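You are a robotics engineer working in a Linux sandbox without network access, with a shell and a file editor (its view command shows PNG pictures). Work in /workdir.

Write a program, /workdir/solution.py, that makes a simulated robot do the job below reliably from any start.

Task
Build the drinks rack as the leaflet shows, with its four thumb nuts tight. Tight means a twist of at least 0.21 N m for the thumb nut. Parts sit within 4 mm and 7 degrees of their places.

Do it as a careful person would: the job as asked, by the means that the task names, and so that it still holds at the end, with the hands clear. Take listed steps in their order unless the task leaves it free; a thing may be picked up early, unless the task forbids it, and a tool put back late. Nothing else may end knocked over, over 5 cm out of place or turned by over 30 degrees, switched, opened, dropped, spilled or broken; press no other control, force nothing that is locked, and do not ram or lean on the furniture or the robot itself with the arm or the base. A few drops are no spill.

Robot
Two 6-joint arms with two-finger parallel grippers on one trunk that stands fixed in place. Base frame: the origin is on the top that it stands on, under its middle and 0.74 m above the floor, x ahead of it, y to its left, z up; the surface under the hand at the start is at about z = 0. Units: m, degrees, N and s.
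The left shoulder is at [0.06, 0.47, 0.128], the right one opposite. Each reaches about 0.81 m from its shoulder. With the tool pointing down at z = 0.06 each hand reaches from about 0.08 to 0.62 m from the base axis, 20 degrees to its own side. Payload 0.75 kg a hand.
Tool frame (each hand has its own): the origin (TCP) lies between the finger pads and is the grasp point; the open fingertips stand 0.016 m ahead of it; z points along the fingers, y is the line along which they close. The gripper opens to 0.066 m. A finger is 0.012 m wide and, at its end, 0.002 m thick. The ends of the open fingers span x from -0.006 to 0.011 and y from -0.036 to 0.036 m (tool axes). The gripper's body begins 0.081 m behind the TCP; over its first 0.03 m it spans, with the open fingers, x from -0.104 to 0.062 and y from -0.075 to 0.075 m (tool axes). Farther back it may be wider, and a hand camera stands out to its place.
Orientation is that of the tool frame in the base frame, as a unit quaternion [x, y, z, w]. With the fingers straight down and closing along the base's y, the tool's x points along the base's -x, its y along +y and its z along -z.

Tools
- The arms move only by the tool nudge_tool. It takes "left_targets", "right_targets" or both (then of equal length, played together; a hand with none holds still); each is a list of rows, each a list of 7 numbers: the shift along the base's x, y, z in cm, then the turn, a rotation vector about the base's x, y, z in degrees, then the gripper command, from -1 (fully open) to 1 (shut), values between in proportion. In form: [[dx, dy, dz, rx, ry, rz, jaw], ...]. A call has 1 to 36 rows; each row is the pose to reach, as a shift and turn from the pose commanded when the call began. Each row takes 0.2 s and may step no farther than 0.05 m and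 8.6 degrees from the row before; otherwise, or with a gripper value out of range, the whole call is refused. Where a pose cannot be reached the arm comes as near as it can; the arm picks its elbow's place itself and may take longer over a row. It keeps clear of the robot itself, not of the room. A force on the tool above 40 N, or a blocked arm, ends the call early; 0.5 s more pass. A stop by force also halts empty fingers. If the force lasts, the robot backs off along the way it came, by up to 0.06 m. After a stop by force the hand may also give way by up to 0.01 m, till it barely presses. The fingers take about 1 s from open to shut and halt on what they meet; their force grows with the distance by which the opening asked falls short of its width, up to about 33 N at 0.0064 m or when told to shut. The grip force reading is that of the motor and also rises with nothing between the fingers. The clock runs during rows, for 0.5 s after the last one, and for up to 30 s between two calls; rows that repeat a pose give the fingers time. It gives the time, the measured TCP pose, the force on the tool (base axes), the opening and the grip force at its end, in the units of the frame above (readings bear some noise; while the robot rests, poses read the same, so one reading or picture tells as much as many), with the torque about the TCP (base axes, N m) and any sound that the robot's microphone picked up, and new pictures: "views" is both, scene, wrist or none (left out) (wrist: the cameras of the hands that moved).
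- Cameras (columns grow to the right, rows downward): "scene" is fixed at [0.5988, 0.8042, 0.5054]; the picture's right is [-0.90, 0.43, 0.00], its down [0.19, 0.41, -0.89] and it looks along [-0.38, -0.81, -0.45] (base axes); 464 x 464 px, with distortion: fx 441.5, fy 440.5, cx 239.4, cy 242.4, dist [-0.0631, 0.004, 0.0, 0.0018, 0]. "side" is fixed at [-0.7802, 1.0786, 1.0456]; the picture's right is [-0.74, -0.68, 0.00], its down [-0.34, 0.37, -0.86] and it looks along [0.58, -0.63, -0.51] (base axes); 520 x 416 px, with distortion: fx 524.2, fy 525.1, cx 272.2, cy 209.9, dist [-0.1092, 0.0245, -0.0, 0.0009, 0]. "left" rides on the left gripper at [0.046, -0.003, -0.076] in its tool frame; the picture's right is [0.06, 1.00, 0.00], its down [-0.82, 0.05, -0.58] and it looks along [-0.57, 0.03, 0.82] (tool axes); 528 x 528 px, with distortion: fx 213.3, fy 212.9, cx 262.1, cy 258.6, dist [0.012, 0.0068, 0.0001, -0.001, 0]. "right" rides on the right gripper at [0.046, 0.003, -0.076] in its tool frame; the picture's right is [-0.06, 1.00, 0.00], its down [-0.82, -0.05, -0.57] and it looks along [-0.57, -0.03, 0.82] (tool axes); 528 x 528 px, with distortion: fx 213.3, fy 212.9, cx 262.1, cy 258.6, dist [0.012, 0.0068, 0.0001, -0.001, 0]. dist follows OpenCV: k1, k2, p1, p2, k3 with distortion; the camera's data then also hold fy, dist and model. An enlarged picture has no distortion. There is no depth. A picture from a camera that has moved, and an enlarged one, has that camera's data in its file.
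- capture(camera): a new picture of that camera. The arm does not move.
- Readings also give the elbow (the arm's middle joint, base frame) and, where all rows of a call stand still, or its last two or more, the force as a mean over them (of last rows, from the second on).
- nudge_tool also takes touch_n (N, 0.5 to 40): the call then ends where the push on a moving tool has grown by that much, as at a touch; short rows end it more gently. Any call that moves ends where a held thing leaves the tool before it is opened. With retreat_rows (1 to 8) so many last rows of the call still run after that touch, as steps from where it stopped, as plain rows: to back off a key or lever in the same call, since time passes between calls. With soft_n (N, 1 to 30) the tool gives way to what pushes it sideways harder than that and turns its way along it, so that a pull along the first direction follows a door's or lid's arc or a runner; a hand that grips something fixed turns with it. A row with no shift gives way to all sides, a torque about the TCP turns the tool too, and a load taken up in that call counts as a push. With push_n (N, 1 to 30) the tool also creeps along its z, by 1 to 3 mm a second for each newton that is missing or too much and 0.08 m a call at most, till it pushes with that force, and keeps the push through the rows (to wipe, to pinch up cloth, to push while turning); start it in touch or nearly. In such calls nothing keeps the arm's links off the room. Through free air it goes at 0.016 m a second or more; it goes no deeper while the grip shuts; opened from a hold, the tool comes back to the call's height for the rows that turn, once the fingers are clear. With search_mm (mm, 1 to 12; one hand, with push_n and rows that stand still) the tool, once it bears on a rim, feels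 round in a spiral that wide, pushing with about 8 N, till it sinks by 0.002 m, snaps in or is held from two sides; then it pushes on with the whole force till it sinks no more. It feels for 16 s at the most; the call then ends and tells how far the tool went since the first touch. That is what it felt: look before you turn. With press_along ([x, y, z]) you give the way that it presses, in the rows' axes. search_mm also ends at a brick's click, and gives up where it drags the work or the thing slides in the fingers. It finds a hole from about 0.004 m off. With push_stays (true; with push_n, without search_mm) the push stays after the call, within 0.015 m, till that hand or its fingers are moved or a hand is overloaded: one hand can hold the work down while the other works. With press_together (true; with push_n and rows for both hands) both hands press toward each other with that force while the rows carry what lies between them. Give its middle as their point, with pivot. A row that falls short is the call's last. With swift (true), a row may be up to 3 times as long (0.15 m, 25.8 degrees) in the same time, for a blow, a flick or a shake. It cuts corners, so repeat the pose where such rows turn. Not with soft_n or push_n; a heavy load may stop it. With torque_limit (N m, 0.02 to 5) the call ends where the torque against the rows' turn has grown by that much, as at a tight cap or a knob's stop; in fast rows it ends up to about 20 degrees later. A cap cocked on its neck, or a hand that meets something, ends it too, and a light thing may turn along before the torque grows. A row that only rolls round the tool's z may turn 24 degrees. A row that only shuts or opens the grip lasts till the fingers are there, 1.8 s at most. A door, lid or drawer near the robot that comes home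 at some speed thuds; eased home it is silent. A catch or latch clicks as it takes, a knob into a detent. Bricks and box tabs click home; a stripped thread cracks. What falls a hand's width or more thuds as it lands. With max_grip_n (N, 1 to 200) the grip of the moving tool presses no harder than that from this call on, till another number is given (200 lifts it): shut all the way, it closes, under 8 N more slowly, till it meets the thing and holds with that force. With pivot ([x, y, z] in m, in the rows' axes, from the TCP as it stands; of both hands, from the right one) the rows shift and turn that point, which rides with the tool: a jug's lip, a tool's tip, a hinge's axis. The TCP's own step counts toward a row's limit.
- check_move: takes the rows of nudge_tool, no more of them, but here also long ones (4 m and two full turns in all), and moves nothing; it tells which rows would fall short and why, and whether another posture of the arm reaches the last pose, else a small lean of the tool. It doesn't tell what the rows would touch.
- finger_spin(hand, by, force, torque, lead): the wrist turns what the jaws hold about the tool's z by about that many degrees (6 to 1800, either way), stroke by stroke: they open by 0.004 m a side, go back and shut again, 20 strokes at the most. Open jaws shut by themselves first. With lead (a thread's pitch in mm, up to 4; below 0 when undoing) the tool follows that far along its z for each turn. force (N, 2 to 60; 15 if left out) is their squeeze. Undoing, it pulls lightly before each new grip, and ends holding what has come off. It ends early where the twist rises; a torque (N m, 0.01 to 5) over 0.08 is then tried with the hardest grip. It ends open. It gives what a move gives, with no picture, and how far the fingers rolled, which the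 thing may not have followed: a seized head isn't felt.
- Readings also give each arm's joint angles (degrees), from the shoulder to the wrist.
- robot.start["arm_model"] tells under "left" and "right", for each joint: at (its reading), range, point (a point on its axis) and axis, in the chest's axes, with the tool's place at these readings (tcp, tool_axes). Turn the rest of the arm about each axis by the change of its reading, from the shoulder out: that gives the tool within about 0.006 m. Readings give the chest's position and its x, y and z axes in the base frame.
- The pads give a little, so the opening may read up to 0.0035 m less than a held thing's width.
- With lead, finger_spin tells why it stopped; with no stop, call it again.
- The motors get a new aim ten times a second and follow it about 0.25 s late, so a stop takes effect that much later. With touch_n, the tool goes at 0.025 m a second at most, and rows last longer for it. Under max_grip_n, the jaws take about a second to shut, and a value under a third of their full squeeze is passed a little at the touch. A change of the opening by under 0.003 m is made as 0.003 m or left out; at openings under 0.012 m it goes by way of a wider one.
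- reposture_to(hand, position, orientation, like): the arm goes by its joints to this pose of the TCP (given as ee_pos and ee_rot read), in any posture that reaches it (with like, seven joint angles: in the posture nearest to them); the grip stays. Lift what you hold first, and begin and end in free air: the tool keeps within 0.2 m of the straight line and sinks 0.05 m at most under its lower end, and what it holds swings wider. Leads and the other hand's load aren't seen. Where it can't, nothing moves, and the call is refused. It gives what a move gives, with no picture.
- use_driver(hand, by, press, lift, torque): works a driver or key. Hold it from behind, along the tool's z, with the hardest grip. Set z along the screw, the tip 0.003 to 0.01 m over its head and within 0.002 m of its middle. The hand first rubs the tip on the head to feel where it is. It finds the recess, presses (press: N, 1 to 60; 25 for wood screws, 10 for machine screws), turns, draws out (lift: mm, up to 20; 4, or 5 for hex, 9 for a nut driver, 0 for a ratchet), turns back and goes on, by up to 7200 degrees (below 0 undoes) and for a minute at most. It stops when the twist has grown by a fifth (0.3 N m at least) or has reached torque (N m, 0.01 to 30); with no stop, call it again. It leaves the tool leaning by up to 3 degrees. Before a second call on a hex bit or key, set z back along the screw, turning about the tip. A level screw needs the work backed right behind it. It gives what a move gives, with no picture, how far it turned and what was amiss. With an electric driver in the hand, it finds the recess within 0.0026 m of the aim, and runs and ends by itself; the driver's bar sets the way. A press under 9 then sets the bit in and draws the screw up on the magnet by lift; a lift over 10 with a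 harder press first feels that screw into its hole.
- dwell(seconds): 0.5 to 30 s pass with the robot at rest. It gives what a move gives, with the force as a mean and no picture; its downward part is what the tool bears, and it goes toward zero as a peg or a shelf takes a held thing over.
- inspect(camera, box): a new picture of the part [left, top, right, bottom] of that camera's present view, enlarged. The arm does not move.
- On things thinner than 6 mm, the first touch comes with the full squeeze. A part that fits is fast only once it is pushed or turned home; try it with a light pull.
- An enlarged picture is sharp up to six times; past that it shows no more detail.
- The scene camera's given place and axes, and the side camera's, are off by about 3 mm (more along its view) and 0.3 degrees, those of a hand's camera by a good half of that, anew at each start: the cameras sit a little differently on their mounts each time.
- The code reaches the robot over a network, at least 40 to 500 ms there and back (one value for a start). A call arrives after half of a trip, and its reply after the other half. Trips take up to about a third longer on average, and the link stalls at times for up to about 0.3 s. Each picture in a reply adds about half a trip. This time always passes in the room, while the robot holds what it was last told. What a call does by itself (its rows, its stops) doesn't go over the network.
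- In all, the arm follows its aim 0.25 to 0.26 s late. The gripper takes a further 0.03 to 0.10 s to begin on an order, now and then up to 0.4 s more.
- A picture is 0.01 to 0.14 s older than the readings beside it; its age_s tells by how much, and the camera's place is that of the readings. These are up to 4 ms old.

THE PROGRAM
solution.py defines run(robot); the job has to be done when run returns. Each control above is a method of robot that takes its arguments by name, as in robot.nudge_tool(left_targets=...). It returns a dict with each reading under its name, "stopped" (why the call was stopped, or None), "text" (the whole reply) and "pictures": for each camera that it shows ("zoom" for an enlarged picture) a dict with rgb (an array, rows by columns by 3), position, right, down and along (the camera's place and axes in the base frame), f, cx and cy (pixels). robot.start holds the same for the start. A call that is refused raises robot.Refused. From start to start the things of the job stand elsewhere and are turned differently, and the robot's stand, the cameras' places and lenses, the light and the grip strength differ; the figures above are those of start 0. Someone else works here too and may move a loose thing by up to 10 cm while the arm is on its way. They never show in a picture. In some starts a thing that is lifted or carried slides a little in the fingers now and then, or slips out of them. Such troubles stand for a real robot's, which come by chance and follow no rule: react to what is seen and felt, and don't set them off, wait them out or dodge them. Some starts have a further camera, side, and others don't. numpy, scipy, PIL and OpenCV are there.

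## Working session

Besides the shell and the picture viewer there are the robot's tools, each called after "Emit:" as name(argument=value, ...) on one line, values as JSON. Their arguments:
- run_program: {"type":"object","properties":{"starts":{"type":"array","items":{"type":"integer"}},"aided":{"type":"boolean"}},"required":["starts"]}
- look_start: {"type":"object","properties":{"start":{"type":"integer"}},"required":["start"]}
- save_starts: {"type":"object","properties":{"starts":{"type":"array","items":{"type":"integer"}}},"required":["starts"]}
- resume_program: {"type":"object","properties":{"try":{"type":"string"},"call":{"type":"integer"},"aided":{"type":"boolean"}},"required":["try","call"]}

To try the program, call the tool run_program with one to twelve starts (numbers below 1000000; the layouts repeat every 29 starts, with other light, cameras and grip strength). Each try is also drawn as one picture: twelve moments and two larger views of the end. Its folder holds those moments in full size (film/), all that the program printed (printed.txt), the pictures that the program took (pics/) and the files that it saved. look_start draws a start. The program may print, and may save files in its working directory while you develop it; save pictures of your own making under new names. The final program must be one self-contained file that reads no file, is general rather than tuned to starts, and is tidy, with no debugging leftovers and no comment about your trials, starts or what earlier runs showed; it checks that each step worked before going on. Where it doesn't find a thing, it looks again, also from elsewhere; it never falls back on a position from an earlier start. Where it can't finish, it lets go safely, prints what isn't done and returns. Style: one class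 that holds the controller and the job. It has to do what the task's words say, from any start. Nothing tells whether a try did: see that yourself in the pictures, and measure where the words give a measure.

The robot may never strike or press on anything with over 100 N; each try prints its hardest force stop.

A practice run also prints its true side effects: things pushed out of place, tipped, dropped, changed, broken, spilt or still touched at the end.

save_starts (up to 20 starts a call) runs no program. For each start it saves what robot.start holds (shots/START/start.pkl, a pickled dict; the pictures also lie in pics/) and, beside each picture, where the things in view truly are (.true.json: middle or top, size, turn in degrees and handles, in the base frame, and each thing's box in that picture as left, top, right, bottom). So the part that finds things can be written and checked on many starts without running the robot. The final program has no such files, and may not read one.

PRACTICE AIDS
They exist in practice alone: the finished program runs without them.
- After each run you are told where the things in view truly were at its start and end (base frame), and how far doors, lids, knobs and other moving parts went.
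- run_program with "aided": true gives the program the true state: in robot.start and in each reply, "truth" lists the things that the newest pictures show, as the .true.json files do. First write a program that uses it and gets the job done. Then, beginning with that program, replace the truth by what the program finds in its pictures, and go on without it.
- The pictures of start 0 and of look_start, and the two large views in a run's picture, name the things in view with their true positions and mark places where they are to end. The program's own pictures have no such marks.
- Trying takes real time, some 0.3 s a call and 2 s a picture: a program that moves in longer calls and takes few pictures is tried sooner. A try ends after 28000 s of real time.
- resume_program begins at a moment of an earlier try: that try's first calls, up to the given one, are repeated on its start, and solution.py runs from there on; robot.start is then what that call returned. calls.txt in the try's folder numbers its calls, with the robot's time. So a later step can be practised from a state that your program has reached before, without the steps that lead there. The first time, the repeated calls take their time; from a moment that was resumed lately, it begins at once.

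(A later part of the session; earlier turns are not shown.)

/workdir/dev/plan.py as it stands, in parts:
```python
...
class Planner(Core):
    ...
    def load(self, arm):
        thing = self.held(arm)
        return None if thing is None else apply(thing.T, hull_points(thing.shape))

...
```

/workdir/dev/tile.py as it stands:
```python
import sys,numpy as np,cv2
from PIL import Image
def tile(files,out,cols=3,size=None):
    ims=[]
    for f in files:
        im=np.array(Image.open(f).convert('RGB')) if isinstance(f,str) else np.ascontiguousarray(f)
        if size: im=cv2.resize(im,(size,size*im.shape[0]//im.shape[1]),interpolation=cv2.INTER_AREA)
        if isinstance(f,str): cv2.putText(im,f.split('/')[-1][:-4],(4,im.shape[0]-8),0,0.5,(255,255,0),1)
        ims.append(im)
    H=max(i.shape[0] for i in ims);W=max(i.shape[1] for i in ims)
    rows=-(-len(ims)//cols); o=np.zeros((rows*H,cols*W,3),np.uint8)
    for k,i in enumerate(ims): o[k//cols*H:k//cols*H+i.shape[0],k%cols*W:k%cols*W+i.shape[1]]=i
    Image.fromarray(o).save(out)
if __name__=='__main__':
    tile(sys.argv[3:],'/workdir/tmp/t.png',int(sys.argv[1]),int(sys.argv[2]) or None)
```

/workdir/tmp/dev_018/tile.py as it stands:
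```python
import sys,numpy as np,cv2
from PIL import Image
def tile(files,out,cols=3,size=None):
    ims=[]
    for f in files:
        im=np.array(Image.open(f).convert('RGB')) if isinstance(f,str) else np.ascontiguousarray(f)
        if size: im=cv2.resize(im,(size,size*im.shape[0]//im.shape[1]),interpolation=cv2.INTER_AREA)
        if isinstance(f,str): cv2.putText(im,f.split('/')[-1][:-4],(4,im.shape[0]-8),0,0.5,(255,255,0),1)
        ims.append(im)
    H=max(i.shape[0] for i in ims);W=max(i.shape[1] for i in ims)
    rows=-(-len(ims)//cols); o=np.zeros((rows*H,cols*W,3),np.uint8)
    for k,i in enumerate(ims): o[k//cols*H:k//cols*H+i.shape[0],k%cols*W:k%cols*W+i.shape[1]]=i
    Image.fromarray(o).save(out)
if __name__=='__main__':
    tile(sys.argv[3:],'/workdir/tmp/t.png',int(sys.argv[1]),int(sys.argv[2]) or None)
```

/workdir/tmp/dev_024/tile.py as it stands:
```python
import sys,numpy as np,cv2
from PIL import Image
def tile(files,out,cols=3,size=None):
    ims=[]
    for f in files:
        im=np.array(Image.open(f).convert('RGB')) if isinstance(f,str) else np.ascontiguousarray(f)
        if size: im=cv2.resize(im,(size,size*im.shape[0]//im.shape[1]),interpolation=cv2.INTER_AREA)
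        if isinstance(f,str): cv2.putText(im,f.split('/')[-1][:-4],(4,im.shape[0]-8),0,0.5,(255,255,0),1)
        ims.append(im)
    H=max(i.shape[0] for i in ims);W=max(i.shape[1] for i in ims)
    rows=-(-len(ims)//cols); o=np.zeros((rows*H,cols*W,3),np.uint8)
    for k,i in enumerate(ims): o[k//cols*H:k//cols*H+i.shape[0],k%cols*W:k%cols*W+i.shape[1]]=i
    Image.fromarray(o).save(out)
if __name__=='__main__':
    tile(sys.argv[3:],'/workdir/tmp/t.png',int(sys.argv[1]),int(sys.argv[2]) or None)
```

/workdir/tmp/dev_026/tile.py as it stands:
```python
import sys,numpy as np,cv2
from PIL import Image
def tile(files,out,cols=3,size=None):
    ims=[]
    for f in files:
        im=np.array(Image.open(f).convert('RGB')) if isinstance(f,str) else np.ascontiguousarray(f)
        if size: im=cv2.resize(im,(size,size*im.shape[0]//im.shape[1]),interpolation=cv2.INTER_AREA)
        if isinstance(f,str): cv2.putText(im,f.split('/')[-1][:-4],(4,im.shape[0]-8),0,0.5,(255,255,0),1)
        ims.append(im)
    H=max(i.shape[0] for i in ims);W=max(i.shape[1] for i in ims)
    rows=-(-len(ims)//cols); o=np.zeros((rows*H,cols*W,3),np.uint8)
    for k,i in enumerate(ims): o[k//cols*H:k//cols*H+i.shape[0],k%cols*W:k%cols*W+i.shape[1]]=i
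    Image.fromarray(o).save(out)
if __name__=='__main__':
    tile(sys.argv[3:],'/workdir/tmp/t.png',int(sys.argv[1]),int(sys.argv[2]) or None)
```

```bash
cd /workdir; cat dev/devlog.py; ls runs/031_start16; grep -v "^ *measure\|^ *trail" runs/031_start16/out.txt | cut -c1-260 | tail -70
```

```text
"""Development logging mix-in."""
from job import *
import pickle,time,os
from PIL import Image
np.set_printoptions(precision=2,suppress=True,linewidth=200)
U=np.array([1000]*3+[1/DEG]*3)
def draw(view,*edges):
    im=(255*(view.rgb/255.)**.7).astype(np.uint8).copy()
    for e in edges:
        for k,u in enumerate(getattr(e,'at',e.pixels)):
            ok=hasattr(e,'found') and e.found[k]
            cv2.circle(im,tuple(np.round(u*16).astype(int).tolist()),14,(0,255,0) if ok else (255,0,0),-1,cv2.LINE_AA,4)
    return im
class Log:
    out=None; npic=0; save_fits=True
    def say(s,*a):
        if s.out is None: s.out=open('out.txt','w',buffering=1)
        print(f"{s.reply['time_s']:6.1f} #{getattr(s.robot,'calls',0)}",*a,file=s.out)
    def log(s,what,*a):
        if what=='picture': a[0].rgb=a[1]['rgb']
        elif what=='measure':
            view,thing,fit=a
            if not hasattr(view,'n'): s.npic+=1; view.n=s.npic; view.edges=[]
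            view.edges.append(fit.edge)
            if fit.count>=12:
                s.say(f'  pic{view.n}',view.arm.name,thing.kind,f'score {fit.score:.2f} n {fit.count} surprise {fit.surprise:.1f}',fit.step*U,'' if fit.good else 'REJECT')
            if s.save_fits: Image.fromarray(draw(view,*view.edges)).save(f'fit{view.n:03d}.jpg',quality=88)
        elif what=='reply':
            arm,r=a
            extra=[l for l in r['text'].split('\n') if l and not l.startswith(('time_s','left_','right_','chest','left joints','right joints','stopped in','head pan')) and 'joints allow' not in l]
            if r['stopped'] or extra: s.say('  REPLY',arm.name,r['stopped'],extra)
            th=s.held(arm) if hasattr(s,'held') else None
            if th is not None and getattr(s,'spying',0):
                tr=[t for t in s.robot.r.inspect(camera=arm.name,box=[100,20,428,348]).get('truth',[]) if th.kind in t['name']]; s.robot.calls+=1
                T=s.where(arm); c=apply(s.where(th),(th.shape.low+th.shape.high)/2)
                if tr:
                    t=min(tr,key=lambda t:np.linalg.norm(np.array(t['centre'])-c)); s.say('     true in hand',apply(inverse(T),t['centre'])*1000,'tilt',t['tilt'],'w',arm.width,'z',round(t['centre'][2]*1000))
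        elif what=='check':
            th=a[0]; T=s.where(th); c=apply(T,(th.shape.low+th.shape.high)/2)
            tr=[t for t in getattr(s.robot,'truth',[]) if th.kind in t['name']]
            if tr:
                t=min(tr,key=lambda t:np.linalg.norm(np.array(t['centre'])-c))
                s.say('  TRUTH',th.kind,'est-true',(c-t['centre'])*1000,'yaw',round((np.degrees(np.arctan2(T[1,0],T[0,0]))-t['yaw']+45)%90-45,1),'tilt',round(np.degrees(np.arccos(min(1,T[2,2]))),1),t.get('tilt'))
        elif what=='step': s.save()
        elif what=='trail':
            arm,q,d=a
            if getattr(s,'verbose',0): s.say('  trail',arm.name,untwist(links(arm.q)[6]@inverse(links(q)[6]),links(q)[6][:3,3])*U,d,arm.trail[:,1]/DEG)
        else: s.say(what,*a)

class Spy:
    """Passes calls on to the robot and keeps the newest truth."""
    def __init__(s,robot): s.r=robot; s.start=robot.start; s.Refused=robot.Refused; s.truth=robot.start.get('truth',[]); s.calls=0
    def __getattr__(s,name):
        f=getattr(s.r,name)
        def call(**k):
            r=f(**k); s.calls+=1
            if name=='inspect' and 'truth' in r: s.truth=r['truth']
            return r
        return call
def _save(s):
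    n=s.robot.calls+getattr(s,'offset',0); s.say('SAVED',n)
    pickle.dump({k:v for k,v in vars(s).items() if k not in('robot','out','grips','troubles')}|{'reply':{k:v for k,v in s.reply.items() if k!='pictures'}},open(f'state{n}.pkl','wb'))
def _load(s,path):
    vars(s).update(pickle.load(open(path,'rb'))); s.offset=int(path.split('state')[-1][:-4])
    for t in s.everything: t.shape=SHAPES[t.kind]
Log.save=_save; Log.restore=_load
def resumed(cls,robot,path):
    s=cls.__new__(cls); s.robot=Spy(robot); s.restore(path); s.troubles=(RuntimeError,robot.Refused); s.grips={k:grips_for(k) for k in DEPTH}
    return s
def _peek(s,point,name,half=22):
    p=s.robot.start['pictures'].get('scene') or s.robot.capture(camera='scene')['pictures']['scene']
    u=apply(inverse(s.camera_pose(p)),point); u=u[:2]/u[2]; u=u*(1-.063*(u@u))*p['f']+[p['cx'],p['cy']]
    x,y=np.clip(u,half,463-half).astype(int).tolist()
    Image.fromarray(s.robot.inspect(camera='scene',box=[x-half,y-half,x+half,y+half])['pictures']['zoom']['rgb']).save(name+'.png')
Log.peek=_peek
calls.txt
film
film.png
fit123.jpg
fit124.jpg
fit125.jpg
fit126.jpg
fit127.jpg
fit128.jpg
fit129.jpg
fit130.jpg
fit131.jpg
fit132.jpg
out.txt
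p01.png
p02.png
p03.png
p04.png
p05.png
p06.png
p07.png
p08.png
p09.png
p10.png
p11.png
p12.png
p13.png
p14.png
p15.png
p16.png
p17.png
p18.png
p19.png
p20.png
p21.png
p22.png
p23.png
p24.png
p25.png
p26.png
p27.png
p28.png
p29.png
p30.png
p31.png
p32.png
p33.png
pics
printed.txt
solution.py
 653.0 #5   pic124 left nut score 0.82 n 146 surprise 1.1 [ 0.24  0.14  0.27 -0.22  2.39 -2.93] 
 656.1 #8   lined up [-0.52 -0.43  0.01 -0.1   0.05  0.03]
 658.8 #10   gripped 0.0266 23.5 [ 0.14 -0.34 -0.49 -0.09  0.05  0.03]
 661.2 #13   pic125 left nut score 0.84 n 178 surprise 0.4 [ 0.12  0.67 -0.08 -0.25 -0.02  0.07] 
 661.2 #13   in hand [-0.41  0.12 -0.94 -0.04 -0.32  0.07]
 669.6 #15   pic126 left deck score 0.93 n 286 surprise 2.1 [ 0.61 -1.05 -1.09  0.16  0.15  0.08] 
 669.6 #16   pic127 left nut score 0.82 n 176 surprise 0.3 [-0.05 -0.02  0.09  0.22  0.01  0.07] 
 669.6 #16   in hand [-0.53  0.07 -0.81 -0.08 -0.09  0.12]
 673.3 #19   lined up [-0.09  0.06  3.44 -0.02 -0.13 -0.09]
 675.0 #20   entered [ 1.12 -0.43  1.85 -0.08 -0.03 -0.03] [5.5, -5.7, 1.9]
 676.5 #21   seated [ 0.79  0.27 -0.87  0.22  0.14  0.32] [-0.1, -0.1, -2.2]
 676.5 #22   pic128 left deck score 0.95 n 199 surprise 1.3 [ 0.46 -0.38 -0.49  0.02  0.11  0.04] 
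 676.5 #23   pic129 left nut score 0.74 n 178 surprise 0.3 [-0.05  0.01 -0.09 -0.63 -0.06 -0.  ] 
 676.5 #23   pic129 left nut score 0.74 n 178 surprise 1.5 [-0.04  3.46 -4.83 -0.83 -0.05  0.  ] 
 676.5 #23   in hand [-0.47  0.04 -0.88 -0.07 -0.72  0.15]
 676.5 #23   short [ 0.84 -0.88 -1.28  0.56 -0.3   0.19]
 682.1 #27   pic130 left deck score 0.70 n 211 surprise 4.2 [ 0.39 -1.19  0.11  0.38  0.    0.45] 
 682.1 #27   pic130 left nut score 0.95 n 148 surprise 1.3 [-0.37 -0.26  0.94 -1.15 -0.28  0.02] 
 682.1 #27   placed [ 0.26 -0.42 -0.74 -0.14 -1.16 -0.02]
 682.1 #27 trail [[ 0.17  0.27  0.    0.  ]
 [ 0.14  0.15  0.09 -0.17]
 [-1.19  0.49  0.    0.01]
 [-0.15  0.06  0.   -1.3 ]
 [ 0.2   0.18  0.   -0.95]
 [ 0.03  0.27  0.    0.  ]] [ 0.    8.23  3.41 -0.1   0.05 -0.01] [ -47.04   39.42  -65.49   -0.09  109.04 -106.18]
 684.7 #28    P 1 [ 2.4 -2.6 44.8] -143 0.0485 aim [ 41.91 -67.85] aim-q [-0.13 -1.38  0.11 -0.04 -0.21] tau [-0.08 -0.19 -0.11 -0.02 -0.02]
 686.8 #31    P 2 [-2.2  1.7 28.2] -143 0.0485 aim [ 39.19 -60.89] aim-q [-0.06 -1.32 -1.49  0.    0.56] tau [ 0.41  0.71 -0.09  0.18 -0.64]
 686.8 #34   pic131 left nut score 0.68 n 200 surprise 1.3 [ 0.51 -1.02 -0.1  -0.14  0.23  0.2 ] 
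 689.1 #35    P 3 [-0.7 -0.6 16.7] -143 0.0485 aim [ 41.1  -59.92] aim-q [ 0.47  0.39 -2.35  0.04  1.22] tau [-0.04 -0.08  0.41 -0.04  0.56]
 690.6 #38    P 4 [-0.5 -0.7 16.7] -143 0.0485 aim [ 38.96 -58.33] aim-q [ 0.26 -2.28  0.21  0.   -0.59] tau [ 0.03  0.95  0.37 -0.02 -0.22]
 692.1 #41    P 5 [-0.4 -1.  11.1] -143 0.0485 aim [ 37.95 -55.29] aim-q [ 0.4  -2.24  0.2   0.01 -0.53] tau [-0.09 -0.95 -2.   -0.01 -1.85]
 692.1 #43   lined up [-0.15 -0.34  1.67 -0.02  0.08  0.1 ]
 694.6 #44    P 6 [ 0.  -1.6  9.9] -143 0.0269 aim [ 38.81 -55.7 ] aim-q [ 0.23 -0.94 -1.26 -0.    0.57] tau [ 0.   -1.74 -2.07  0.04 -1.34]
 696.7 #47    P 7 [ 0.  -1.6  9.9] -143 0.0269 aim [ 37.7  -53.86] aim-q [ 0.19 -1.87  0.26 -0.04 -0.47] tau [-0.09 -1.85 -2.3  -0.03 -1.51]
 696.7 #49   SCREW height 5.02 miss [ 0.2  -0.89  0.41 -0.33 -0.25  0.1 ] 0.0269 23.1
 698.4 #50    P 8 [-0.6 -1.4  9.9] -132 0.0269 aim [ 37.7  -53.86] aim-q [ 0.2  -1.58 -0.26 -0.07 -0.14] tau [ 0.17  1.02  0.71 -0.02  0.1 ]
 698.4 #52     twist 11 -0.019 0.0269 [-1.  1. -2.] 0.07
 702.1 #53    P 9 [-3.2  0.7  9.6] -62 0.0269 aim [ 37.7  -53.86] aim-q [ 0.19 -1.54 -0.39 -0.01 -0.14] tau [-0.43 -2.   -2.48 -0.09 -1.59]
 705.8 #56    P 10 [-2.4  3.3  9.8] 9 0.0269 aim [ 37.7  -53.86] aim-q [ 0.2  -1.44 -0.52 -0.   -0.05] tau [-0.14 -0.95 -1.05 -0.05 -0.6 ]
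 709.5 #59    P 11 [ 0.3  3.2 10.2] 80 0.0266 aim [ 37.7  -53.86] aim-q [ 0.21 -1.36 -0.58  0.04 -0.02] tau [-0.29 -0.04 -0.1  -0.07 -0.05]
 713.0 #62    P 12 [ 0.7  1.4 11.3] 145 0.0266 aim [ 37.7  -53.86] aim-q [ 0.18 -1.4  -0.33  0.1  -0.41] tau [-0.53 -0.03  1.12 -0.13  1.36]
 713.0 #64     twist 288 0.02 0.0266 [-6.  4. -1.] 0.09
 715.8 #65    P 13 [ 1.2  0.9 12.2] 145 0.0487 aim [ 38.34 -54.71] aim-q [ 0.17 -0.86 -0.82  0.11 -0.18] tau [-0.12  0.51  1.27 -0.04  1.21]
 721.7 #69    P 14 [ 0.1 -1.3 11.4] -145 0.0487 aim [ 38.34 -54.71] aim-q [ 0.23 -1.12 -0.5  -0.17 -0.23] tau [-0.19  0.2   0.4  -0.07  0.34]
 721.7 #72   pic132 left nut score 0.71 n 199 surprise 1.1 [-0.28  0.73  0.55  0.25  0.22  0.03] 
 723.8 #73    P 15 [ 1.3  0.8 16.1] -143 0.0487 aim [ 40.45 -59.17] aim-q [ 0.34 -0.56 -1.18 -0.13  0.21] tau [-0.16  1.75  2.05 -0.01  1.41]
 725.2 #76    P 16 [ 0.2  1.1 14.9] -143 0.0487 aim [ 37.88 -56.12] aim-q [-0.24 -1.48 -1.37 -0.15  0.59] tau [-0.16 -0.81 -1.88 -0.04 -1.78]
 726.7 #79    P 17 [ 1.2 -1.4  7.8] -143 0.0487 aim [ 39.4  -54.68] aim-q [-0.2  -0.76  0.13 -0.14 -0.04] tau [0.23 0.41 0.63 0.09 0.48]
 726.7 #81   lined up [ 1.32 -1.45 -0.84 -0.04 -0.06 -0.07]
 728.5 #82    P 18 [-0.3 -0.2 23.7] -143 0.0487 aim [ 41.27 -62.05] aim-q [ 0.15 -0.59 -0.93  0.01  0.24] tau [0.06 1.41 1.77 0.06 1.37]
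 729.9 #85    P 19 [ 0.2  0.6 19.6] -143 0.0487 aim [ 38.64 -58.39] aim-q [-0.03 -2.13 -0.11 -0.15 -0.08] tau [-0.07 -0.94 -1.83 -0.06 -1.71]
 731.5 #88    P 20 [-1.3  0.1 14.3] -143 0.0487 aim [ 37.95 -56.  ] aim-q [-0.03 -1.56 -1.09  0.01  0.5 ] tau [ 0.63 -0.69 -1.56  0.25 -1.45]
 733.0 #91    P 21 [-0.6  0.8 13.4] -143 0.0487 aim [ 38.18 -54.45] aim-q [ 0.1  -1.21  0.06 -0.01 -0.41] tau [0.03 1.16 1.52 0.01 1.07]
 733.0 #93   lined up [-0.47  0.72  4.78 -0.11 -0.14 -0.15]
 734.7 #94    P 22 [ 0.  -0.2 21. ] -143 0.0487 aim [ 41.52 -61.96] aim-q [ 0.1  -1.04 -0.07 -0.17 -0.5 ] tau [-0.41  0.81  1.49 -0.13  1.47]
 736.4 #97    P 23 [ 0.  -0.2 19.4] -143 0.0487 aim [ 38.46 -57.81] aim-q [ 0.31 -2.51  0.79  0.01 -0.74] tau [-0.05 -0.24 -1.02 -0.02 -1.17]
 738.1 #100    P 24 [-0.2 -1.6 13.9] -143 0.0487 aim [ 37.64 -55.21] aim-q [-0.   -2.75  1.23 -0.08 -0.8 ] tau [-0.2  -0.51 -1.66 -0.11 -1.75]
 739.6 #103    P 25 [-1.7 -0.6  7.7] -143 0.0487 aim [ 36.87 -52.78] aim-q [ 0.55 -2.03 -0.28 -0.25  0.09] tau [ 0.15 -0.77 -1.87  0.04 -1.71]
 739.6 #105   lined up [-1.56 -0.66 -0.92 -0.03 -0.22 -0.23]
 742.1 #106    P 26 [-2.4  0.4  8.3] -143 0.0266 aim [ 37.66 -53.17] aim-q [ 0.21 -1.17 -0.67 -0.07 -0.05] tau [ 0.11 -0.78  0.75  0.13  1.36]
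 744.2 #109    P 27 [-2.8  0.8  7.5] -143 0.0266 aim [ 36.64 -51.53] aim-q [ 0.19 -1.36 -0.69 -0.17  0.48] tau [ 0.48 -1.78 -2.45  0.21 -1.68]
 744.2 #111   SCREW height 4.21 miss [-2.64  0.72 -1.1  -0.19 -0.22 -0.07] 0.0266 23.3
 746.1 #112    P 28 [-3.   1.6  7.6] -131 0.0266 aim [ 36.64 -51.53] aim-q [ 0.08 -1.39 -0.61 -0.09  0.31] tau [-0.15 -1.56 -2.04 -0.08 -1.28]
 746.1 #114     twist 12 -0.019 0.0266 [ 5. -6.  4.] 0.09
 749.8 #115    P 29 [-6.5  4.   8.4] -61 0.0266 aim [ 36.64 -51.53] aim-q [ 0.11 -1.43 -0.4  -0.02 -0.19] tau [-0.31  2.69  2.55 -0.17  1.1 ]
 753.4 #118    P 30 [-4.5  6.2  8.2] 9 0.0264 aim [ 36.64 -51.53] aim-q [ 0.17 -1.38 -0.52 -0.28  0.19] tau [ 0.01  0.28 -0.4   0.02 -0.66]
 757.1 #121    P 31 [-2.1  5.9  8.3] 80 0.0264 aim [ 36.64 -51.53] aim-q [ 0.15 -1.28 -0.68 -0.08  0.29] tau [-0.26  2.66  1.66 -0.05  0.04]
 760.6 #124    P 32 [-1.6  3.9  7.9] 144 0.0264 aim [ 36.64 -51.53] aim-q [ 0.14 -1.32 -0.68 -0.03  0.1 ] tau [ 0.41  1.31  0.22  0.3  -0.59]
 760.6 #126     twist 287 0.0 0.0264 [ 2. -2. -2.] 0.09
 763.2 #127    P 33 [-1.1  3.   5.6] 145 0.0485 aim [ 36.52 -50.97] aim-q [ 0.14 -1.17 -1.05  0.02  0.47] tau [ 0.29 -0.24 -0.68  0.1  -0.6 ]
```

```bash
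cd /workdir; grep -v "true in hand\|head pan" runs/030_start16/out.txt | awk '/PLAN nut/{f=1} f' | cut -c1-200 | head -42; python3 dev/tile.py 6 260 runs/031_start16/p{05,07,09,10,11,12,13,14,17,25,27,29,30,31,32,33}.png
```

```text
 639.0 #533 PLAN nut left tilt 0 0.028 1.2 False [433.14 460.51  -0.01] [412.55  79.85 178.07]
 650.8 #536   pic123 left nut score 0.80 n 140 surprise 1.4 [-0.45 -1.24 -0.2  -0.3   3.93 -5.33] 
 653.2 #538   pic124 left nut score 0.82 n 146 surprise 0.9 [ 0.1  -0.07  0.29 -0.22 -0.42  0.94] 
 656.4 #541   lined up [-0.2  -0.02  0.16  0.07 -0.05 -0.19]
 659.1 #543   gripped 0.0264 22.7 [ 0.47 -0.17 -0.65  0.07 -0.05  0.38]
 661.8 #548   pic125 left nut score 0.81 n 179 surprise 0.4 [ 0.08  0.52  0.28 -0.39 -0.06  0.1 ] 
 661.8 #548   in hand [-0.12  0.09 -0.72 -0.03 -0.33  0.11]
 670.4 #551   pic126 left deck score 0.92 n 296 surprise 2.2 [ 0.52 -1.13 -1.17  0.17  0.14  0.07] 
 670.4 #552   pic127 left nut score 0.82 n 178 surprise 0.5 [-0.   -0.83  1.23 -0.13 -0.12  0.15] 
 670.4 #552   in hand [-0.22  0.07  0.81 -0.03 -0.46  0.29]
 674.8 #558   lined up [ 1.14 -0.8   3.74 -0.51 -0.54 -0.2 ]
 679.5 #566   lined up [-0.37  0.7   0.72 -0.22 -0.11  0.05]
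 684.5 #574   lined up [-0.09 -0.5   2.11 -0.22 -0.11  0.05]
 686.1 #576   entered [ 0.7   0.29  0.39  0.24  0.01 -0.21] [5.3, -6.0, 3.1]
 687.9 #578   seated [ 0.9   0.22 -1.22  0.33  0.06  0.15] [1.6, -1.3, 0.2]
 687.9 #579   pic128 left deck score 0.96 n 199 surprise 1.0 [ 0.05 -0.36 -0.46  0.04  0.05  0.07] 
 687.9 #580   pic129 left nut score 0.76 n 182 surprise 0.2 [-0.03  0.02 -0.37 -0.49 -0.05 -0.  ] 
 687.9 #580   pic129 left nut score 0.77 n 182 surprise 1.6 [-0.02  3.46 -5.21 -0.58 -0.05  0.03] 
 687.9 #580   in hand [-0.03  0.05  0.52 -0.02 -0.94  0.32]
 687.9 #580   short [ 0.71 -0.87 -1.43  0.62 -0.21  0.09]
 693.6 #584   pic130 left deck score 0.71 n 208 surprise 3.2 [ 0.13 -1.01  0.2   0.31  0.04  0.25] 
 693.6 #584   pic130 left nut score 0.88 n 142 surprise 1.2 [-0.2  -0.26  0.84 -0.98 -0.74  0.2 ] 
 693.6 #584   placed [ 0.19 -0.25 -0.7  -0.44 -1.07 -0.43]
 697.6 #587   pic131 left nut score 0.69 n 200 surprise 1.1 [ 0.2  -0.86 -0.1  -0.17  0.09  0.37] 
 700.6 #590   lined up [ 0.41 -0.2  -0.88  0.06  0.2  -0.02]
 703.9 #592   SCREW height 5.1 miss [-0.6   0.83 -1.2   0.3   0.29 -0.02] 0.0266 23.3
 704.9 #593     twist 11 -0.04 0.0266 [-4.  4. -0.] 0.07
 715.9 #595     twist 287 0.01 0.0266 [-3.  3. -2.] 0.08
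 723.0 #599   pic132 left nut score 0.02 n 200 surprise 0.8 [ 0.47  0.65  0.32  0.04  0.03 -0.05] REJECT
 723.0 #599   pic132 left deck score 0.12 n 242 surprise 0.6 [ 0.02  0.47  0.3  -0.01  0.   -0.03] REJECT
 723.0 #599 ASTRAY deck
 723.0 #600   pic133 left base score 0.62 n 116 surprise 0.8 [ 0.07  0.15 -0.45  0.04 -0.06 -0.01] 
 723.0 #600   pic133 left base score 0.36 n 96 surprise 2.3 [ 5.11 -1.98 -1.58 -0.04  3.1  -4.15] REJECT
 723.0 #600   pic133 left base score 0.62 n 115 surprise 2.9 [ 0.02  0.08 -0.47  0.01 -4.12  5.63] 
 723.0 #600   pic133 left base score 0.49 n 109 surprise 2.1 [-2.4  11.32  7.82 -0.02 -0.08  0.24] REJECT
 723.0 #600   pic133 left base score 0.44 n 97 surprise 3.4 [-2.15 11.5   7.71  0.02  3.95 -5.35] REJECT
 723.0 #600   pic133 left base score 0.50 n 109 surprise 3.5 [-2.49 11.28  7.88 -0.05 -4.15  5.87] 
 723.0 #600   pic133 left base score 0.18 n 256 surprise 0.6 [ 0.96 -2.06 -1.76 -0.   -0.02  0.08] REJECT
 723.0 #600   pic133 left base score 0.18 n 214 surprise 2.8 [ 0.88 -1.49 -1.51  0.03  4.   -5.47] REJECT
 723.0 #600   pic133 left base score 0.10 n 258 surprise 2.4 [-15.87  -4.27  -3.4    0.     0.42  -0.55] REJECT
 723.0 #600   pic133 left base score 0.46 n 126 surprise 3.1 [-21.2   -3.45  -2.95  -0.01  -0.01   0.09] REJECT
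 723.0 #600   pic133 left base score 0.34 n 96 surprise 2.2 [-10.75  -5.14  -4.02  -0.03   1.65  -2.18] REJECT
```

View /workdir/tmp/t.png

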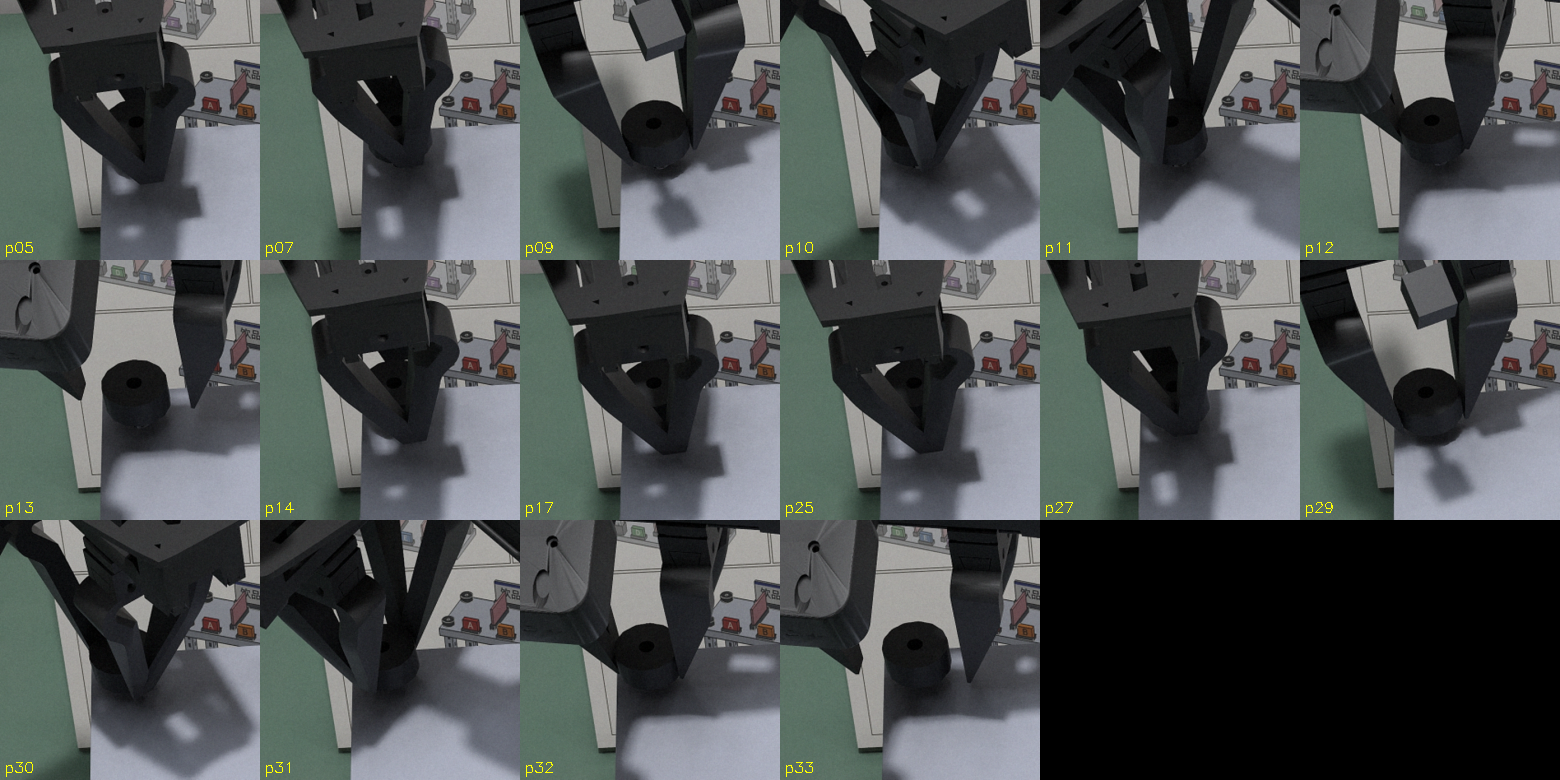

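```bash
cd /workdir; python3 dev/tile.py 4 390 runs/030_start16/fit{130,131,132,133}.jpg; sed -n '590,600p' runs/030_start16/calls.txt | cut -c1-330
```

```text
590 700.6 s nudge_tool
591 702.4 s nudge_tool
592 703.9 s nudge_tool
593 704.9 s nudge_tool
594 711.1 s nudge_tool
595 715.9 s nudge_tool
596 717.8 s nudge_tool
597 720.5 s nudge_tool
598 723.0 s nudge_tool
599 723.1 s inspect
600 723.6 s inspect
```

View /workdir/tmp/t.png

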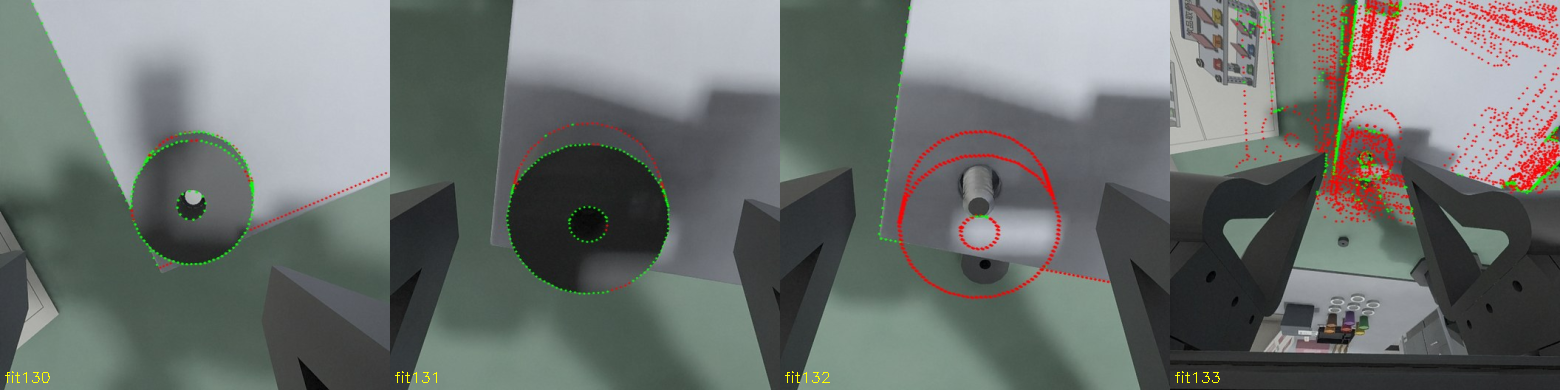

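```bash
cd /workdir; ls runs/030_start16/pics | sed -n '1,3p'; python3 - <<'E'
import json,glob,numpy as np
fs=sorted(glob.glob('/workdir/runs/030_start16/pics/*.json'))
for f in fs:
    d=json.load(open(f))
    p=d.get('position')
    if p and abs(p[0]-.41)<.07 and abs(p[1]-.08)<.07 and .24<p[2]<.33: print(f[-20:],np.round(np.array(p)*1000,1),np.round(d['along'],3), d.get('time_s'))
E
```

```text
000_left.json
000_left.png
000_right.json
6/pics/598_zoom.json [397.6  46.2 306. ] [ 0.278  0.494 -0.824] None
6/pics/599_zoom.json [397.7  46.1 305.7] [ 0.278  0.494 -0.824] None
6/pics/600_zoom.json [397.7  46.1 305.6] [ 0.278  0.494 -0.824] None
6/pics/602_zoom.json [399.3  43.9 288.9] [ 0.251  0.518 -0.818] None
6/pics/604_zoom.json [398.4  43.1 293. ] [ 0.267  0.499 -0.824] None
6/pics/606_zoom.json [398.2  43.2 288.2] [ 0.269  0.499 -0.824] None
6/pics/608_zoom.json [397.6  43.9 297.5] [ 0.267  0.5   -0.824] None
6/pics/610_zoom.json [398.4  42.9 294.8] [ 0.261  0.507 -0.821] None
6/pics/612_zoom.json [397.4  44.7 290.9] [ 0.261  0.504 -0.824] None
6/pics/614_zoom.json [397.8  44.4 285.5] [ 0.26   0.504 -0.824] None
6/pics/616_zoom.json [397.9  43.6 298.2] [ 0.266  0.502 -0.823] None
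6/pics/618_zoom.json [397.4  43.8 298.9] [ 0.263  0.5   -0.825] None
6/pics/620_zoom.json [397.9  43.3 289.6] [ 0.261  0.501 -0.825] None
6/pics/622_zoom.json [397.9  42.9 286.7] [ 0.26   0.503 -0.824] None
6/pics/624_zoom.json [399.   43.  273.8] [ 0.26   0.511 -0.82 ] None
6/pics/626_zoom.json [399.4  42.8 272.2] [ 0.256  0.512 -0.82 ] None
6/pics/627_zoom.json [399.4  42.9 272.2] [ 0.256  0.512 -0.82 ] None
6/pics/628_zoom.json [399.4  42.9 272.2] [ 0.256  0.512 -0.82 ] None
6/pics/635_zoom.json [423.7  36.9 286.6] [-0.096  0.571 -0.816] None
6/pics/648_zoom.json [427.2  38.7 270.7] [-0.124  0.577 -0.807] None
6/pics/649_zoom.json [427.2  38.7 270.7] [-0.124  0.577 -0.807] None
6/pics/655_zoom.json [425.7  37.7 288.1] [-0.092  0.571 -0.816] None
6/pics/656_zoom.json [425.7  37.6 288. ] [-0.092  0.571 -0.816] None
6/pics/663_zoom.json [425.6  38.7 287.4] [-0.091  0.57  -0.817] None
6/pics/664_zoom.json [425.6  38.7 287.2] [-0.091  0.57  -0.817] None
6/pics/670_zoom.json [425.1  36.8 282.6] [-0.1    0.575 -0.812] None
6/pics/671_zoom.json [425.2  36.8 282.6] [-0.101  0.575 -0.812] None
6/pics/677_zoom.json [425.5  37.4 285. ] [-0.097  0.575 -0.812] None
6/pics/678_zoom.json [425.5  37.4 284.9] [-0.097  0.576 -0.812] None
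6/pics/684_zoom.json [424.6  39.  292.4] [-0.09   0.565 -0.82 ] None
6/pics/685_zoom.json [424.6  39.  292.5] [-0.09   0.565 -0.82 ] None
6/pics/692_zoom.json [425.4  38.1 283.1] [-0.099  0.575 -0.812] None
6/pics/693_zoom.json [425.3  38.1 283.2] [-0.099  0.575 -0.812] None
6/pics/699_zoom.json [425.5  37.5 288.5] [-0.097  0.57  -0.816] None
6/pics/700_zoom.json [425.5  37.5 288.4] [-0.097  0.57  -0.816] None
```

```bash
cd /workdir; python3 - <<'E'
import json,glob,numpy as np
from PIL import Image
fs=sorted(glob.glob('/workdir/runs/030_start16/pics/*zoom.png'))
ims={f:np.asarray(Image.open(f).convert('L').resize((32,32)),float)/255 for f in fs[-330:]}
for n in (129,130,131,132):
    a=np.asarray(Image.open(f'/workdir/runs/030_start16/fit{n}.jpg').convert('L').resize((32,32)),float)/255
    f=min(ims,key=lambda f:np.abs(ims[f]**.7-a).mean()); d=json.load(open(f[:-3]+'json'))
    print(n,f[-14:],np.round(np.array(d['position'])*1000,1),np.round(d['along'],3))
for k in range(626,660):
    try: d=json.load(open(f'/workdir/runs/030_start16/pics/{k}_zoom.json')); print(k,np.round(np.array(d['position'])*1000,1),end='; ')
    except: pass
E
```

```text
129 s/628_zoom.png [399.4  42.9 272.2] [ 0.256  0.512 -0.82 ]
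130 s/632_zoom.png [394.4  51.1 338. ] [ 0.331  0.427 -0.841]
131 s/635_zoom.png [423.7  36.9 286.6] [-0.096  0.571 -0.816]
132 s/648_zoom.png [427.2  38.7 270.7] [-0.124  0.577 -0.807]
626 [399.4  42.8 272.2]; 627 [399.4  42.9 272.2]; 628 [399.4  42.9 272.2]; 632 [394.4  51.1 338. ]; 635 [423.7  36.9 286.6]; 648 [427.2  38.7 270.7]; 649 [427.2  38.7 270.7]; 655 [425.7  37.7 288.1]; 656 [425.7  37.6 288. ]; 
```

```bash
cd /workdir; f(){ grep -v "true in hand\|head pan" $1; }; f runs/030_start6/out.txt | awk '/PLAN yellow/{f=1} f' | cut -c1-250 | head -16; echo ------; f runs/030_start22/out.txt | awk '/PLAN blue/{f=1} /PLAN purple/{f=0} f' | cut -c1-170 | tail -22
```

```text
2513.0 #1489 PLAN yellow left tilt -10 0.012 6.4 True [ 58.67 351.07  -0.01] [140.  -0.   0.]
2524.0 #1491   REPLY left stopped in row 20 (left hand): the arm was blocked (arm near the robot's body); the commanded pose is now the measured one ['stops so far: 1']
2525.9 #1492 TROUBLE the arm was stopped on its way
2525.9 #1492 PLAN yellow left tilt -20 0.012 6.5 True [ 58.67 351.07  -0.01] [140.  -0.   0.]
2529.4 #1494   REPLY left None ['stops so far: 1']
2529.4 #1495   pic245 left yellow score 0.84 n 129 surprise 2.6 [ 0.05  0.85 -1.28  0.28 -0.12  0.03] 
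2529.4 #1495   TRUTH yellow est-true [ 4.52 -2.15  0.54] yaw -0.3 tilt 0.1 0
2531.8 #1496   REPLY left None ["left hand out of reach, approached as far as the arm can: row 1 (row 1: the arm would meet the robot's body; short by 0.008 m and 0.0 degrees)", 'stops so far: 1']
2533.7 #1498   pic246 left yellow score 0.78 n 130 surprise 1.2 [-0.19 -0.1  -0.48  0.29  0.26 -0.18] 
2533.7 #1498   TRUTH yellow est-true [ 4.32 -2.29  0.72] yaw -0.0 tilt 0.3 0
2536.1 #1499   REPLY left None ["left hand out of reach, approached as far as the arm can: row 4 (row 4: the arm would meet the robot's body; short by 0.008 m and 0.0 degrees)", 'stops so far: 1']
2539.1 #1501   REPLY left None ["left hand out of reach, approached as far as the arm can: row 1 (row 1: the arm would meet the robot's body; short by 0.01 m and 1.0 degrees)", 'stops so far: 1']
2542.1 #1503   REPLY left None ["left hand out of reach, approached as far as the arm can: row 1 (row 1: the arm would meet the robot's body; short by 0.011 m and 1.0 degrees)", 'stops so far: 1']
2544.0 #1504   lined up [15.78 -9.61 31.7   0.23  0.09 -0.07]
2545.2 #1505   REPLY left None ["left hand out of reach, approached as far as the arm can: row 1 (row 1: the arm would meet the robot's body; short by 0.011 m and 1.0 degrees)", 'stops so far: 1']
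2548.2 #1507   REPLY left None ["left hand out of reach, approached as far as the arm can: row 1 (row 1: the arm would meet the robot's body; short by 0.011 m and 1.0 degrees)", 'stops so far: 1']
------
 159.1 #119   pic46 right blue score 0.63 n 107 surprise 3.1 [ -0.01   5.62 -10.34  -4.58   0.19   0.11] 
 159.1 #119   pic46 right blue score 0.61 n 76 surprise 3.3 [ 0.68  1.17 -2.95 -1.21  0.09 -0.17] 
 159.1 #119   pic46 right blue score 0.58 n 72 surprise 4.0 [ 0.69  2.53 -6.43 -0.89 -0.07 -0.12] REJECT
 159.1 #119   TRUTH blue est-true [-3.85  2.04 -5.67] yaw -1.1 tilt 0.5 6
 159.1 #119   in hand [-2.86  0.43  3.6  -1.25 -5.04  0.45]
 163.7 #125   lined up [ 0.53 -0.34 -0.39  0.07  0.28 -0.29]
 165.2 #127   entered [ 0.06  1.03  0.75  0.1  -0.04 -0.14] [0.0, 1.2, 4.2]
 166.8 #129   seated [ 0.3   0.88  0.93  0.36 -0.26 -0.01] [1.0, 3.2, 0.9]
 166.8 #130   pic47 right base score 0.90 n 687 surprise 0.3 [-0.1   0.02 -0.04  0.   -0.    0.02] 
 166.8 #131   pic48 right blue score 0.66 n 183 surprise 0.8 [ 0.03  0.02 -0.03 -0.1   0.17  0.07] 
 166.8 #131   pic48 right blue score 0.57 n 161 surprise 2.1 [ 0.27  2.37 -1.99  5.28  0.04 -0.09] REJECT
 166.8 #131   pic48 right blue score 0.63 n 116 surprise 2.0 [ 0.36  0.82 -1.8   1.86 -0.14 -0.2 ] 
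 166.8 #131   pic48 right blue score 0.61 n 112 surprise 3.1 [ 0.25  3.2  -8.1  -3.84  0.06  0.07] 
 166.8 #131   pic48 right blue score 0.66 n 87 surprise 3.9 [ 0.68  2.91 -5.56  1.51 -0.21 -0.14] 
 166.8 #131   TRUTH blue est-true [-3.74  2.41 -5.04] yaw -0.3 tilt 0.3 7
 166.8 #131   in hand [-2.85  0.45  3.58 -1.41 -5.14  0.41]
 166.8 #131   short [-0.49  1.21  0.99  0.27 -0.09  0.02]
 172.6 #135   pic49 right base score 0.84 n 752 surprise 0.5 [ 0.13  0.2   0.17 -0.03  0.02 -0.05] 
 172.6 #135   pic49 right blue score 0.84 n 137 surprise 2.4 [ 0.25  1.52  1.73  2.21  0.01 -1.04] 
 172.6 #135   TRUTH blue est-true [-3.33  1.21 -5.01] yaw -0.5 tilt 2.3 14
 172.6 #135   placed [-0.09  1.94 -0.98 -2.27 -0.22  0.87]
 172.6 #135 SAVED 135
```

```bash
cd /workdir; f(){ grep -v "true in hand\|head pan" $1; }; f runs/030_start11/out.txt | grep -B7 "TROUBLE" | cut -c1-170 | head -30; echo -----;  f runs/030_start5/out.txt | grep -B7 "TROUBLE" | cut -c1-170 | head -20; echo ----; f runs/030_start22/out.txt | grep -B4 "TROUBLE" | cut -c1-170 | head -12
```

```text
1426.1 #1024   pic181 left nut score 0.86 n 146 surprise 0.6 [ 0.01  0.05  0.22 -0.24  0.27 -0.4 ] 
1427.4 #1025   REPLY left None ["left hand out of reach, approached as far as the arm can: row 2 (row 2: the arm would meet the robot's body; short by 0.005 m and 0.0 deg
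1429.9 #1027   REPLY left None ["left hand out of reach, approached as far as the arm can: row 1 (row 1: the arm would meet the robot's body; short by 0.009 m and 1.0 deg
1432.4 #1029   REPLY left None ["left hand out of reach, approached as far as the arm can: row 1 (row 1: the arm would meet the robot's body; short by 0.011 m and 1.0 deg
1434.0 #1030   lined up [-1.12  0.18 14.63  0.13  0.14 -0.2 ]
1434.9 #1031   REPLY left None ["left hand out of reach, approached as far as the arm can: row 1 (row 1: the arm would meet the robot's body; short by 0.011 m and 1.0 deg
1438.9 #1033   gripped 0.0 17.8 [-2.27 -0.04 19.45  0.44  0.25 -0.1 ]
1438.9 #1033 TROUBLE the fingers missed the nut
--
1468.7 #1057   REPLY left None ["left hand out of reach, approached as far as the arm can: row 1 (row 1: the arm would meet the robot's body; short by 0.009 m and 1.0 deg
1471.4 #1059   REPLY left None ["left hand out of reach, approached as far as the arm can: row 1 (row 1: the arm would meet the robot's body; short by 0.011 m and 1.0 deg
1473.9 #1061   REPLY left None ["left hand out of reach, approached as far as the arm can: row 1 (row 1: the arm would meet the robot's body; short by 0.01 m and 1.0 degr
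1476.3 #1063   REPLY left None ["left hand out of reach, approached as far as the arm can: row 1 (row 1: the arm would meet the robot's body; short by 0.012 m and 1.0 deg
1478.0 #1064   lined up [-1.88 -2.21 31.72  0.48  0.42 -1.52]
1478.8 #1065   REPLY left None ["left hand out of reach, approached as far as the arm can: row 1 (row 1: the arm would meet the robot's body; short by 0.011 m and 1.0 deg
1482.9 #1067   gripped 0.0 17.9 [-1.48 -1.94 37.73  0.57  0.35 -1.68]
1482.9 #1067 TROUBLE the fingers missed the nut
--
1512.4 #1091   REPLY left None ["left hand out of reach, approached as far as the arm can: row 1 (row 1: the arm would meet the robot's body; short by 0.011 m and 1.0 deg
1514.8 #1093   REPLY left None ["left hand out of reach, approached as far as the arm can: row 1 (row 1: the arm would meet the robot's body; short by 0.011 m and 1.0 deg
1517.3 #1095   REPLY left None ["left hand out of reach, approached as far as the arm can: row 1 (row 1: the arm would meet the robot's body; short by 0.01 m and 1.0 degr
1519.8 #1097   REPLY left None ["left hand out of reach, approached as far as the arm can: row 1 (row 1: the arm would meet the robot's body; short by 0.012 m and 1.0 deg
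1521.4 #1098   lined up [-2.24 -6.28 46.35  0.42  0.44  3.46]
1522.3 #1099   REPLY left None ["left hand out of reach, approached as far as the arm can: row 1 (row 1: the arm would meet the robot's body; short by 0.011 m and 1.0 deg
1526.3 #1101   gripped 0.0 18.1 [-2.51 -6.21 52.15  0.42  0.44  3.29]
1526.3 #1101 TROUBLE the fingers missed the nut
-----
2071.2 #1500   REPLY right None ["right hand out of reach, approached as far as the arm can: row 1 (row 1: the arm would meet the robot's body; short by 0.004 m and 1.0 d
2073.7 #1502   REPLY right None ["right hand out of reach, approached as far as the arm can: row 1 (row 1: the arm would meet the robot's body; short by 0.01 m and 1.0 de
2076.3 #1504   REPLY right None ["right hand out of reach, approached as far as the arm can: row 1 (row 1: the arm would meet the robot's body; short by 0.009 m and 1.0 d
2078.8 #1506   REPLY right None ["right hand out of reach, approached as far as the arm can: row 1 (row 1: the arm would meet the robot's body; short by 0.008 m and 1.0 d
2080.5 #1507   lined up [ 0.31  1.91 16.03 -0.5   0.48  0.34]
2081.4 #1508   REPLY right None ["right hand out of reach, approached as far as the arm can: row 1 (row 1: the arm would meet the robot's body; short by 0.01 m and 1.0 de
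2085.5 #1510   gripped 0.0 19.0 [ 1.7   2.47 21.75 -0.43  0.22 -0.31]
2085.5 #1510 TROUBLE the fingers missed the red
----
1556.6 #1183   placed [ 0.44  0.87 -1.09 -0.58 -0.32  0.39]
1556.6 #1183 PLAN nut right tilt 0 0.028 0.0 False [140.49   0.79  -1.09] [ 246.23 -163.01  177.72]
1568.9 #1186   pic190 right nut score 0.76 n 144 surprise 1.1 [ 0.3   0.81  1.36 -0.1  -0.81  0.94] 
1571.1 #1188   pic191 right nut score 0.07 n 146 surprise 0.7 [ 0.58 -1.29 -0.95  0.05  0.1  -0.16] REJECT
1571.1 #1188 TROUBLE the nut is not where it was
```

```bash
cd /workdir; f(){ grep -v "true in hand\|head pan" $1; }; f runs/030_start22/out.txt | awk '/PLAN blue/{f=1} /PLAN purple/{f=0} f' | cut -c1-150 | head -22; python3 dev/tile.py 4 390 runs/030_start22/fit0{42,43,44,45,46,47,48,49}.jpg; f runs/030_start11/out.txt | grep "PLAN nut" | cut -c1-150;  f runs/030_start5/out.txt | grep "PLAN red" | cut -c1-150
```

```text
 131.8 #99 PLAN blue right tilt -10 0.012 0.2 False [  10.35 -322.25    0.02] [243.94 -15.78  17.96]
 138.3 #101   pic42 right blue score 1.00 n 81 surprise 1.2 [ 0.76  1.48 -0.28  0.03  0.07 -0.01] 
 138.3 #101   TRUTH blue est-true [-6.61  1.1   0.21] yaw -0.1 tilt 0.5 0
 140.4 #103   pic43 right blue score 0.99 n 140 surprise 3.1 [-0.23  0.04  0.8  -1.55 -0.1   0.17] 
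 140.4 #103   TRUTH blue est-true [-6.37  1.11 -0.06] yaw -0.3 tilt 1.6 0
 143.5 #106   lined up [-0.75 -0.16 -0.43 -0.01 -0.14  0.08]
 146.2 #108   gripped 0.0108 28.8 [-0.03 -0.96 -0.22 -0.12 -0.16  0.35]
 148.7 #113   pic44 right blue score 0.65 n 178 surprise 2.7 [ 0.72 -0.21  4.2  -4.42  0.97  1.24] 
 148.7 #113   pic44 right blue score 0.66 n 180 surprise 1.1 [ 0.12 -0.11 -2.98  1.85 -0.29 -0.08] 
 148.7 #113   pic44 right blue score 0.67 n 178 surprise 3.3 [ 0.54  6.03 -8.23 -4.36  0.81  1.18] 
 148.7 #113   pic44 right blue score 0.55 n 169 surprise 4.7 [ 0.57  9.13 -9.86  0.85  0.78  2.07] REJECT
 148.7 #113   pic44 right blue score 0.66 n 130 surprise 1.3 [-0.07 -0.2   0.52 -4.79 -0.42  0.43] 
 148.7 #113   TRUTH blue est-true [-7.33  3.76 -4.65] yaw -0.6 tilt 6.1 0
 148.7 #113   in hand [-2.76  0.36  3.51 -1.04 -4.61  0.49]
 159.1 #118   pic45 right base score 0.89 n 720 surprise 0.6 [ 0.32  0.13  0.13 -0.01  0.04  0.04] 
 159.1 #119   pic46 right blue score 0.70 n 182 surprise 0.9 [ 0.13  0.07  0.14 -0.41  0.23  0.11] 
 159.1 #119   pic46 right blue score 0.69 n 182 surprise 1.9 [ 0.01  2.5  -6.38 -0.43  0.21  0.1 ] 
 159.1 #119   pic46 right blue score 0.63 n 107 surprise 3.1 [ -0.01   5.62 -10.34  -4.58   0.19   0.11] 
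 159.1 #119   pic46 right blue score 0.61 n 76 surprise 3.3 [ 0.68  1.17 -2.95 -1.21  0.09 -0.17] 
 159.1 #119   pic46 right blue score 0.58 n 72 surprise 4.0 [ 0.69  2.53 -6.43 -0.89 -0.07 -0.12] REJECT
 159.1 #119   TRUTH blue est-true [-3.85  2.04 -5.67] yaw -1.1 tilt 0.5 6
 159.1 #119   in hand [-2.86  0.43  3.6  -1.25 -5.04  0.45]
 564.4 #503 PLAN nut left tilt 0 0.028 0.0 False [340.48 434.36  -0.06] [368.22  80.78 178.29]
 839.8 #673 PLAN nut left tilt 0 0.028 0.0 False [108.19 204.44  -0.08] [254.79  80.25 177.52]
1104.9 #830 PLAN nut left tilt 0 0.028 6.0 True [248.95 344.49  -0.04] [140.  30.   0.]
1141.5 #858 PLAN nut right tilt 0 0.028 0.0 False [140.03  29.79  -1.14] [ 370.11 -207.61  178.64]
1411.8 #1018 PLAN nut left tilt 0 0.028 6.2 True [186.72 393.36  -0.02] [140.  30.   0.]
1443.6 #1036 PLAN nut left tilt 0 0.028 6.2 True [187.58 394.04  -0.05] [140.  30.   0.]
1487.6 #1070 PLAN nut left tilt 0 0.028 6.3 True [187.92 393.8   -0.13] [140.  30.   0.]
1531.0 #1104 PLAN nut left tilt 0 0.028 6.2 True [187.68 393.54  -0.2 ] [140.  30.   0.]
1566.2 #1133 PLAN nut right tilt 0 0.028 0.0 False [140.55  29.47  -1.13] [ 257.24 -208.73  177.8 ]
2037.8 #1480 PLAN red right tilt -10 0.036 7.3 True [ 133.25 -372.1    -0.01] [140.  -0.   0.]
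2090.4 #1513 PLAN red right tilt -20 0.036 7.6 True [ 133.78 -372.11    0.05] [140.  -0.   0.]
2125.7 #1542 PLAN red left tilt 0 0.012 0.0 False [140.    -0.28   1.02] [299.13  68.01 172.41]
```

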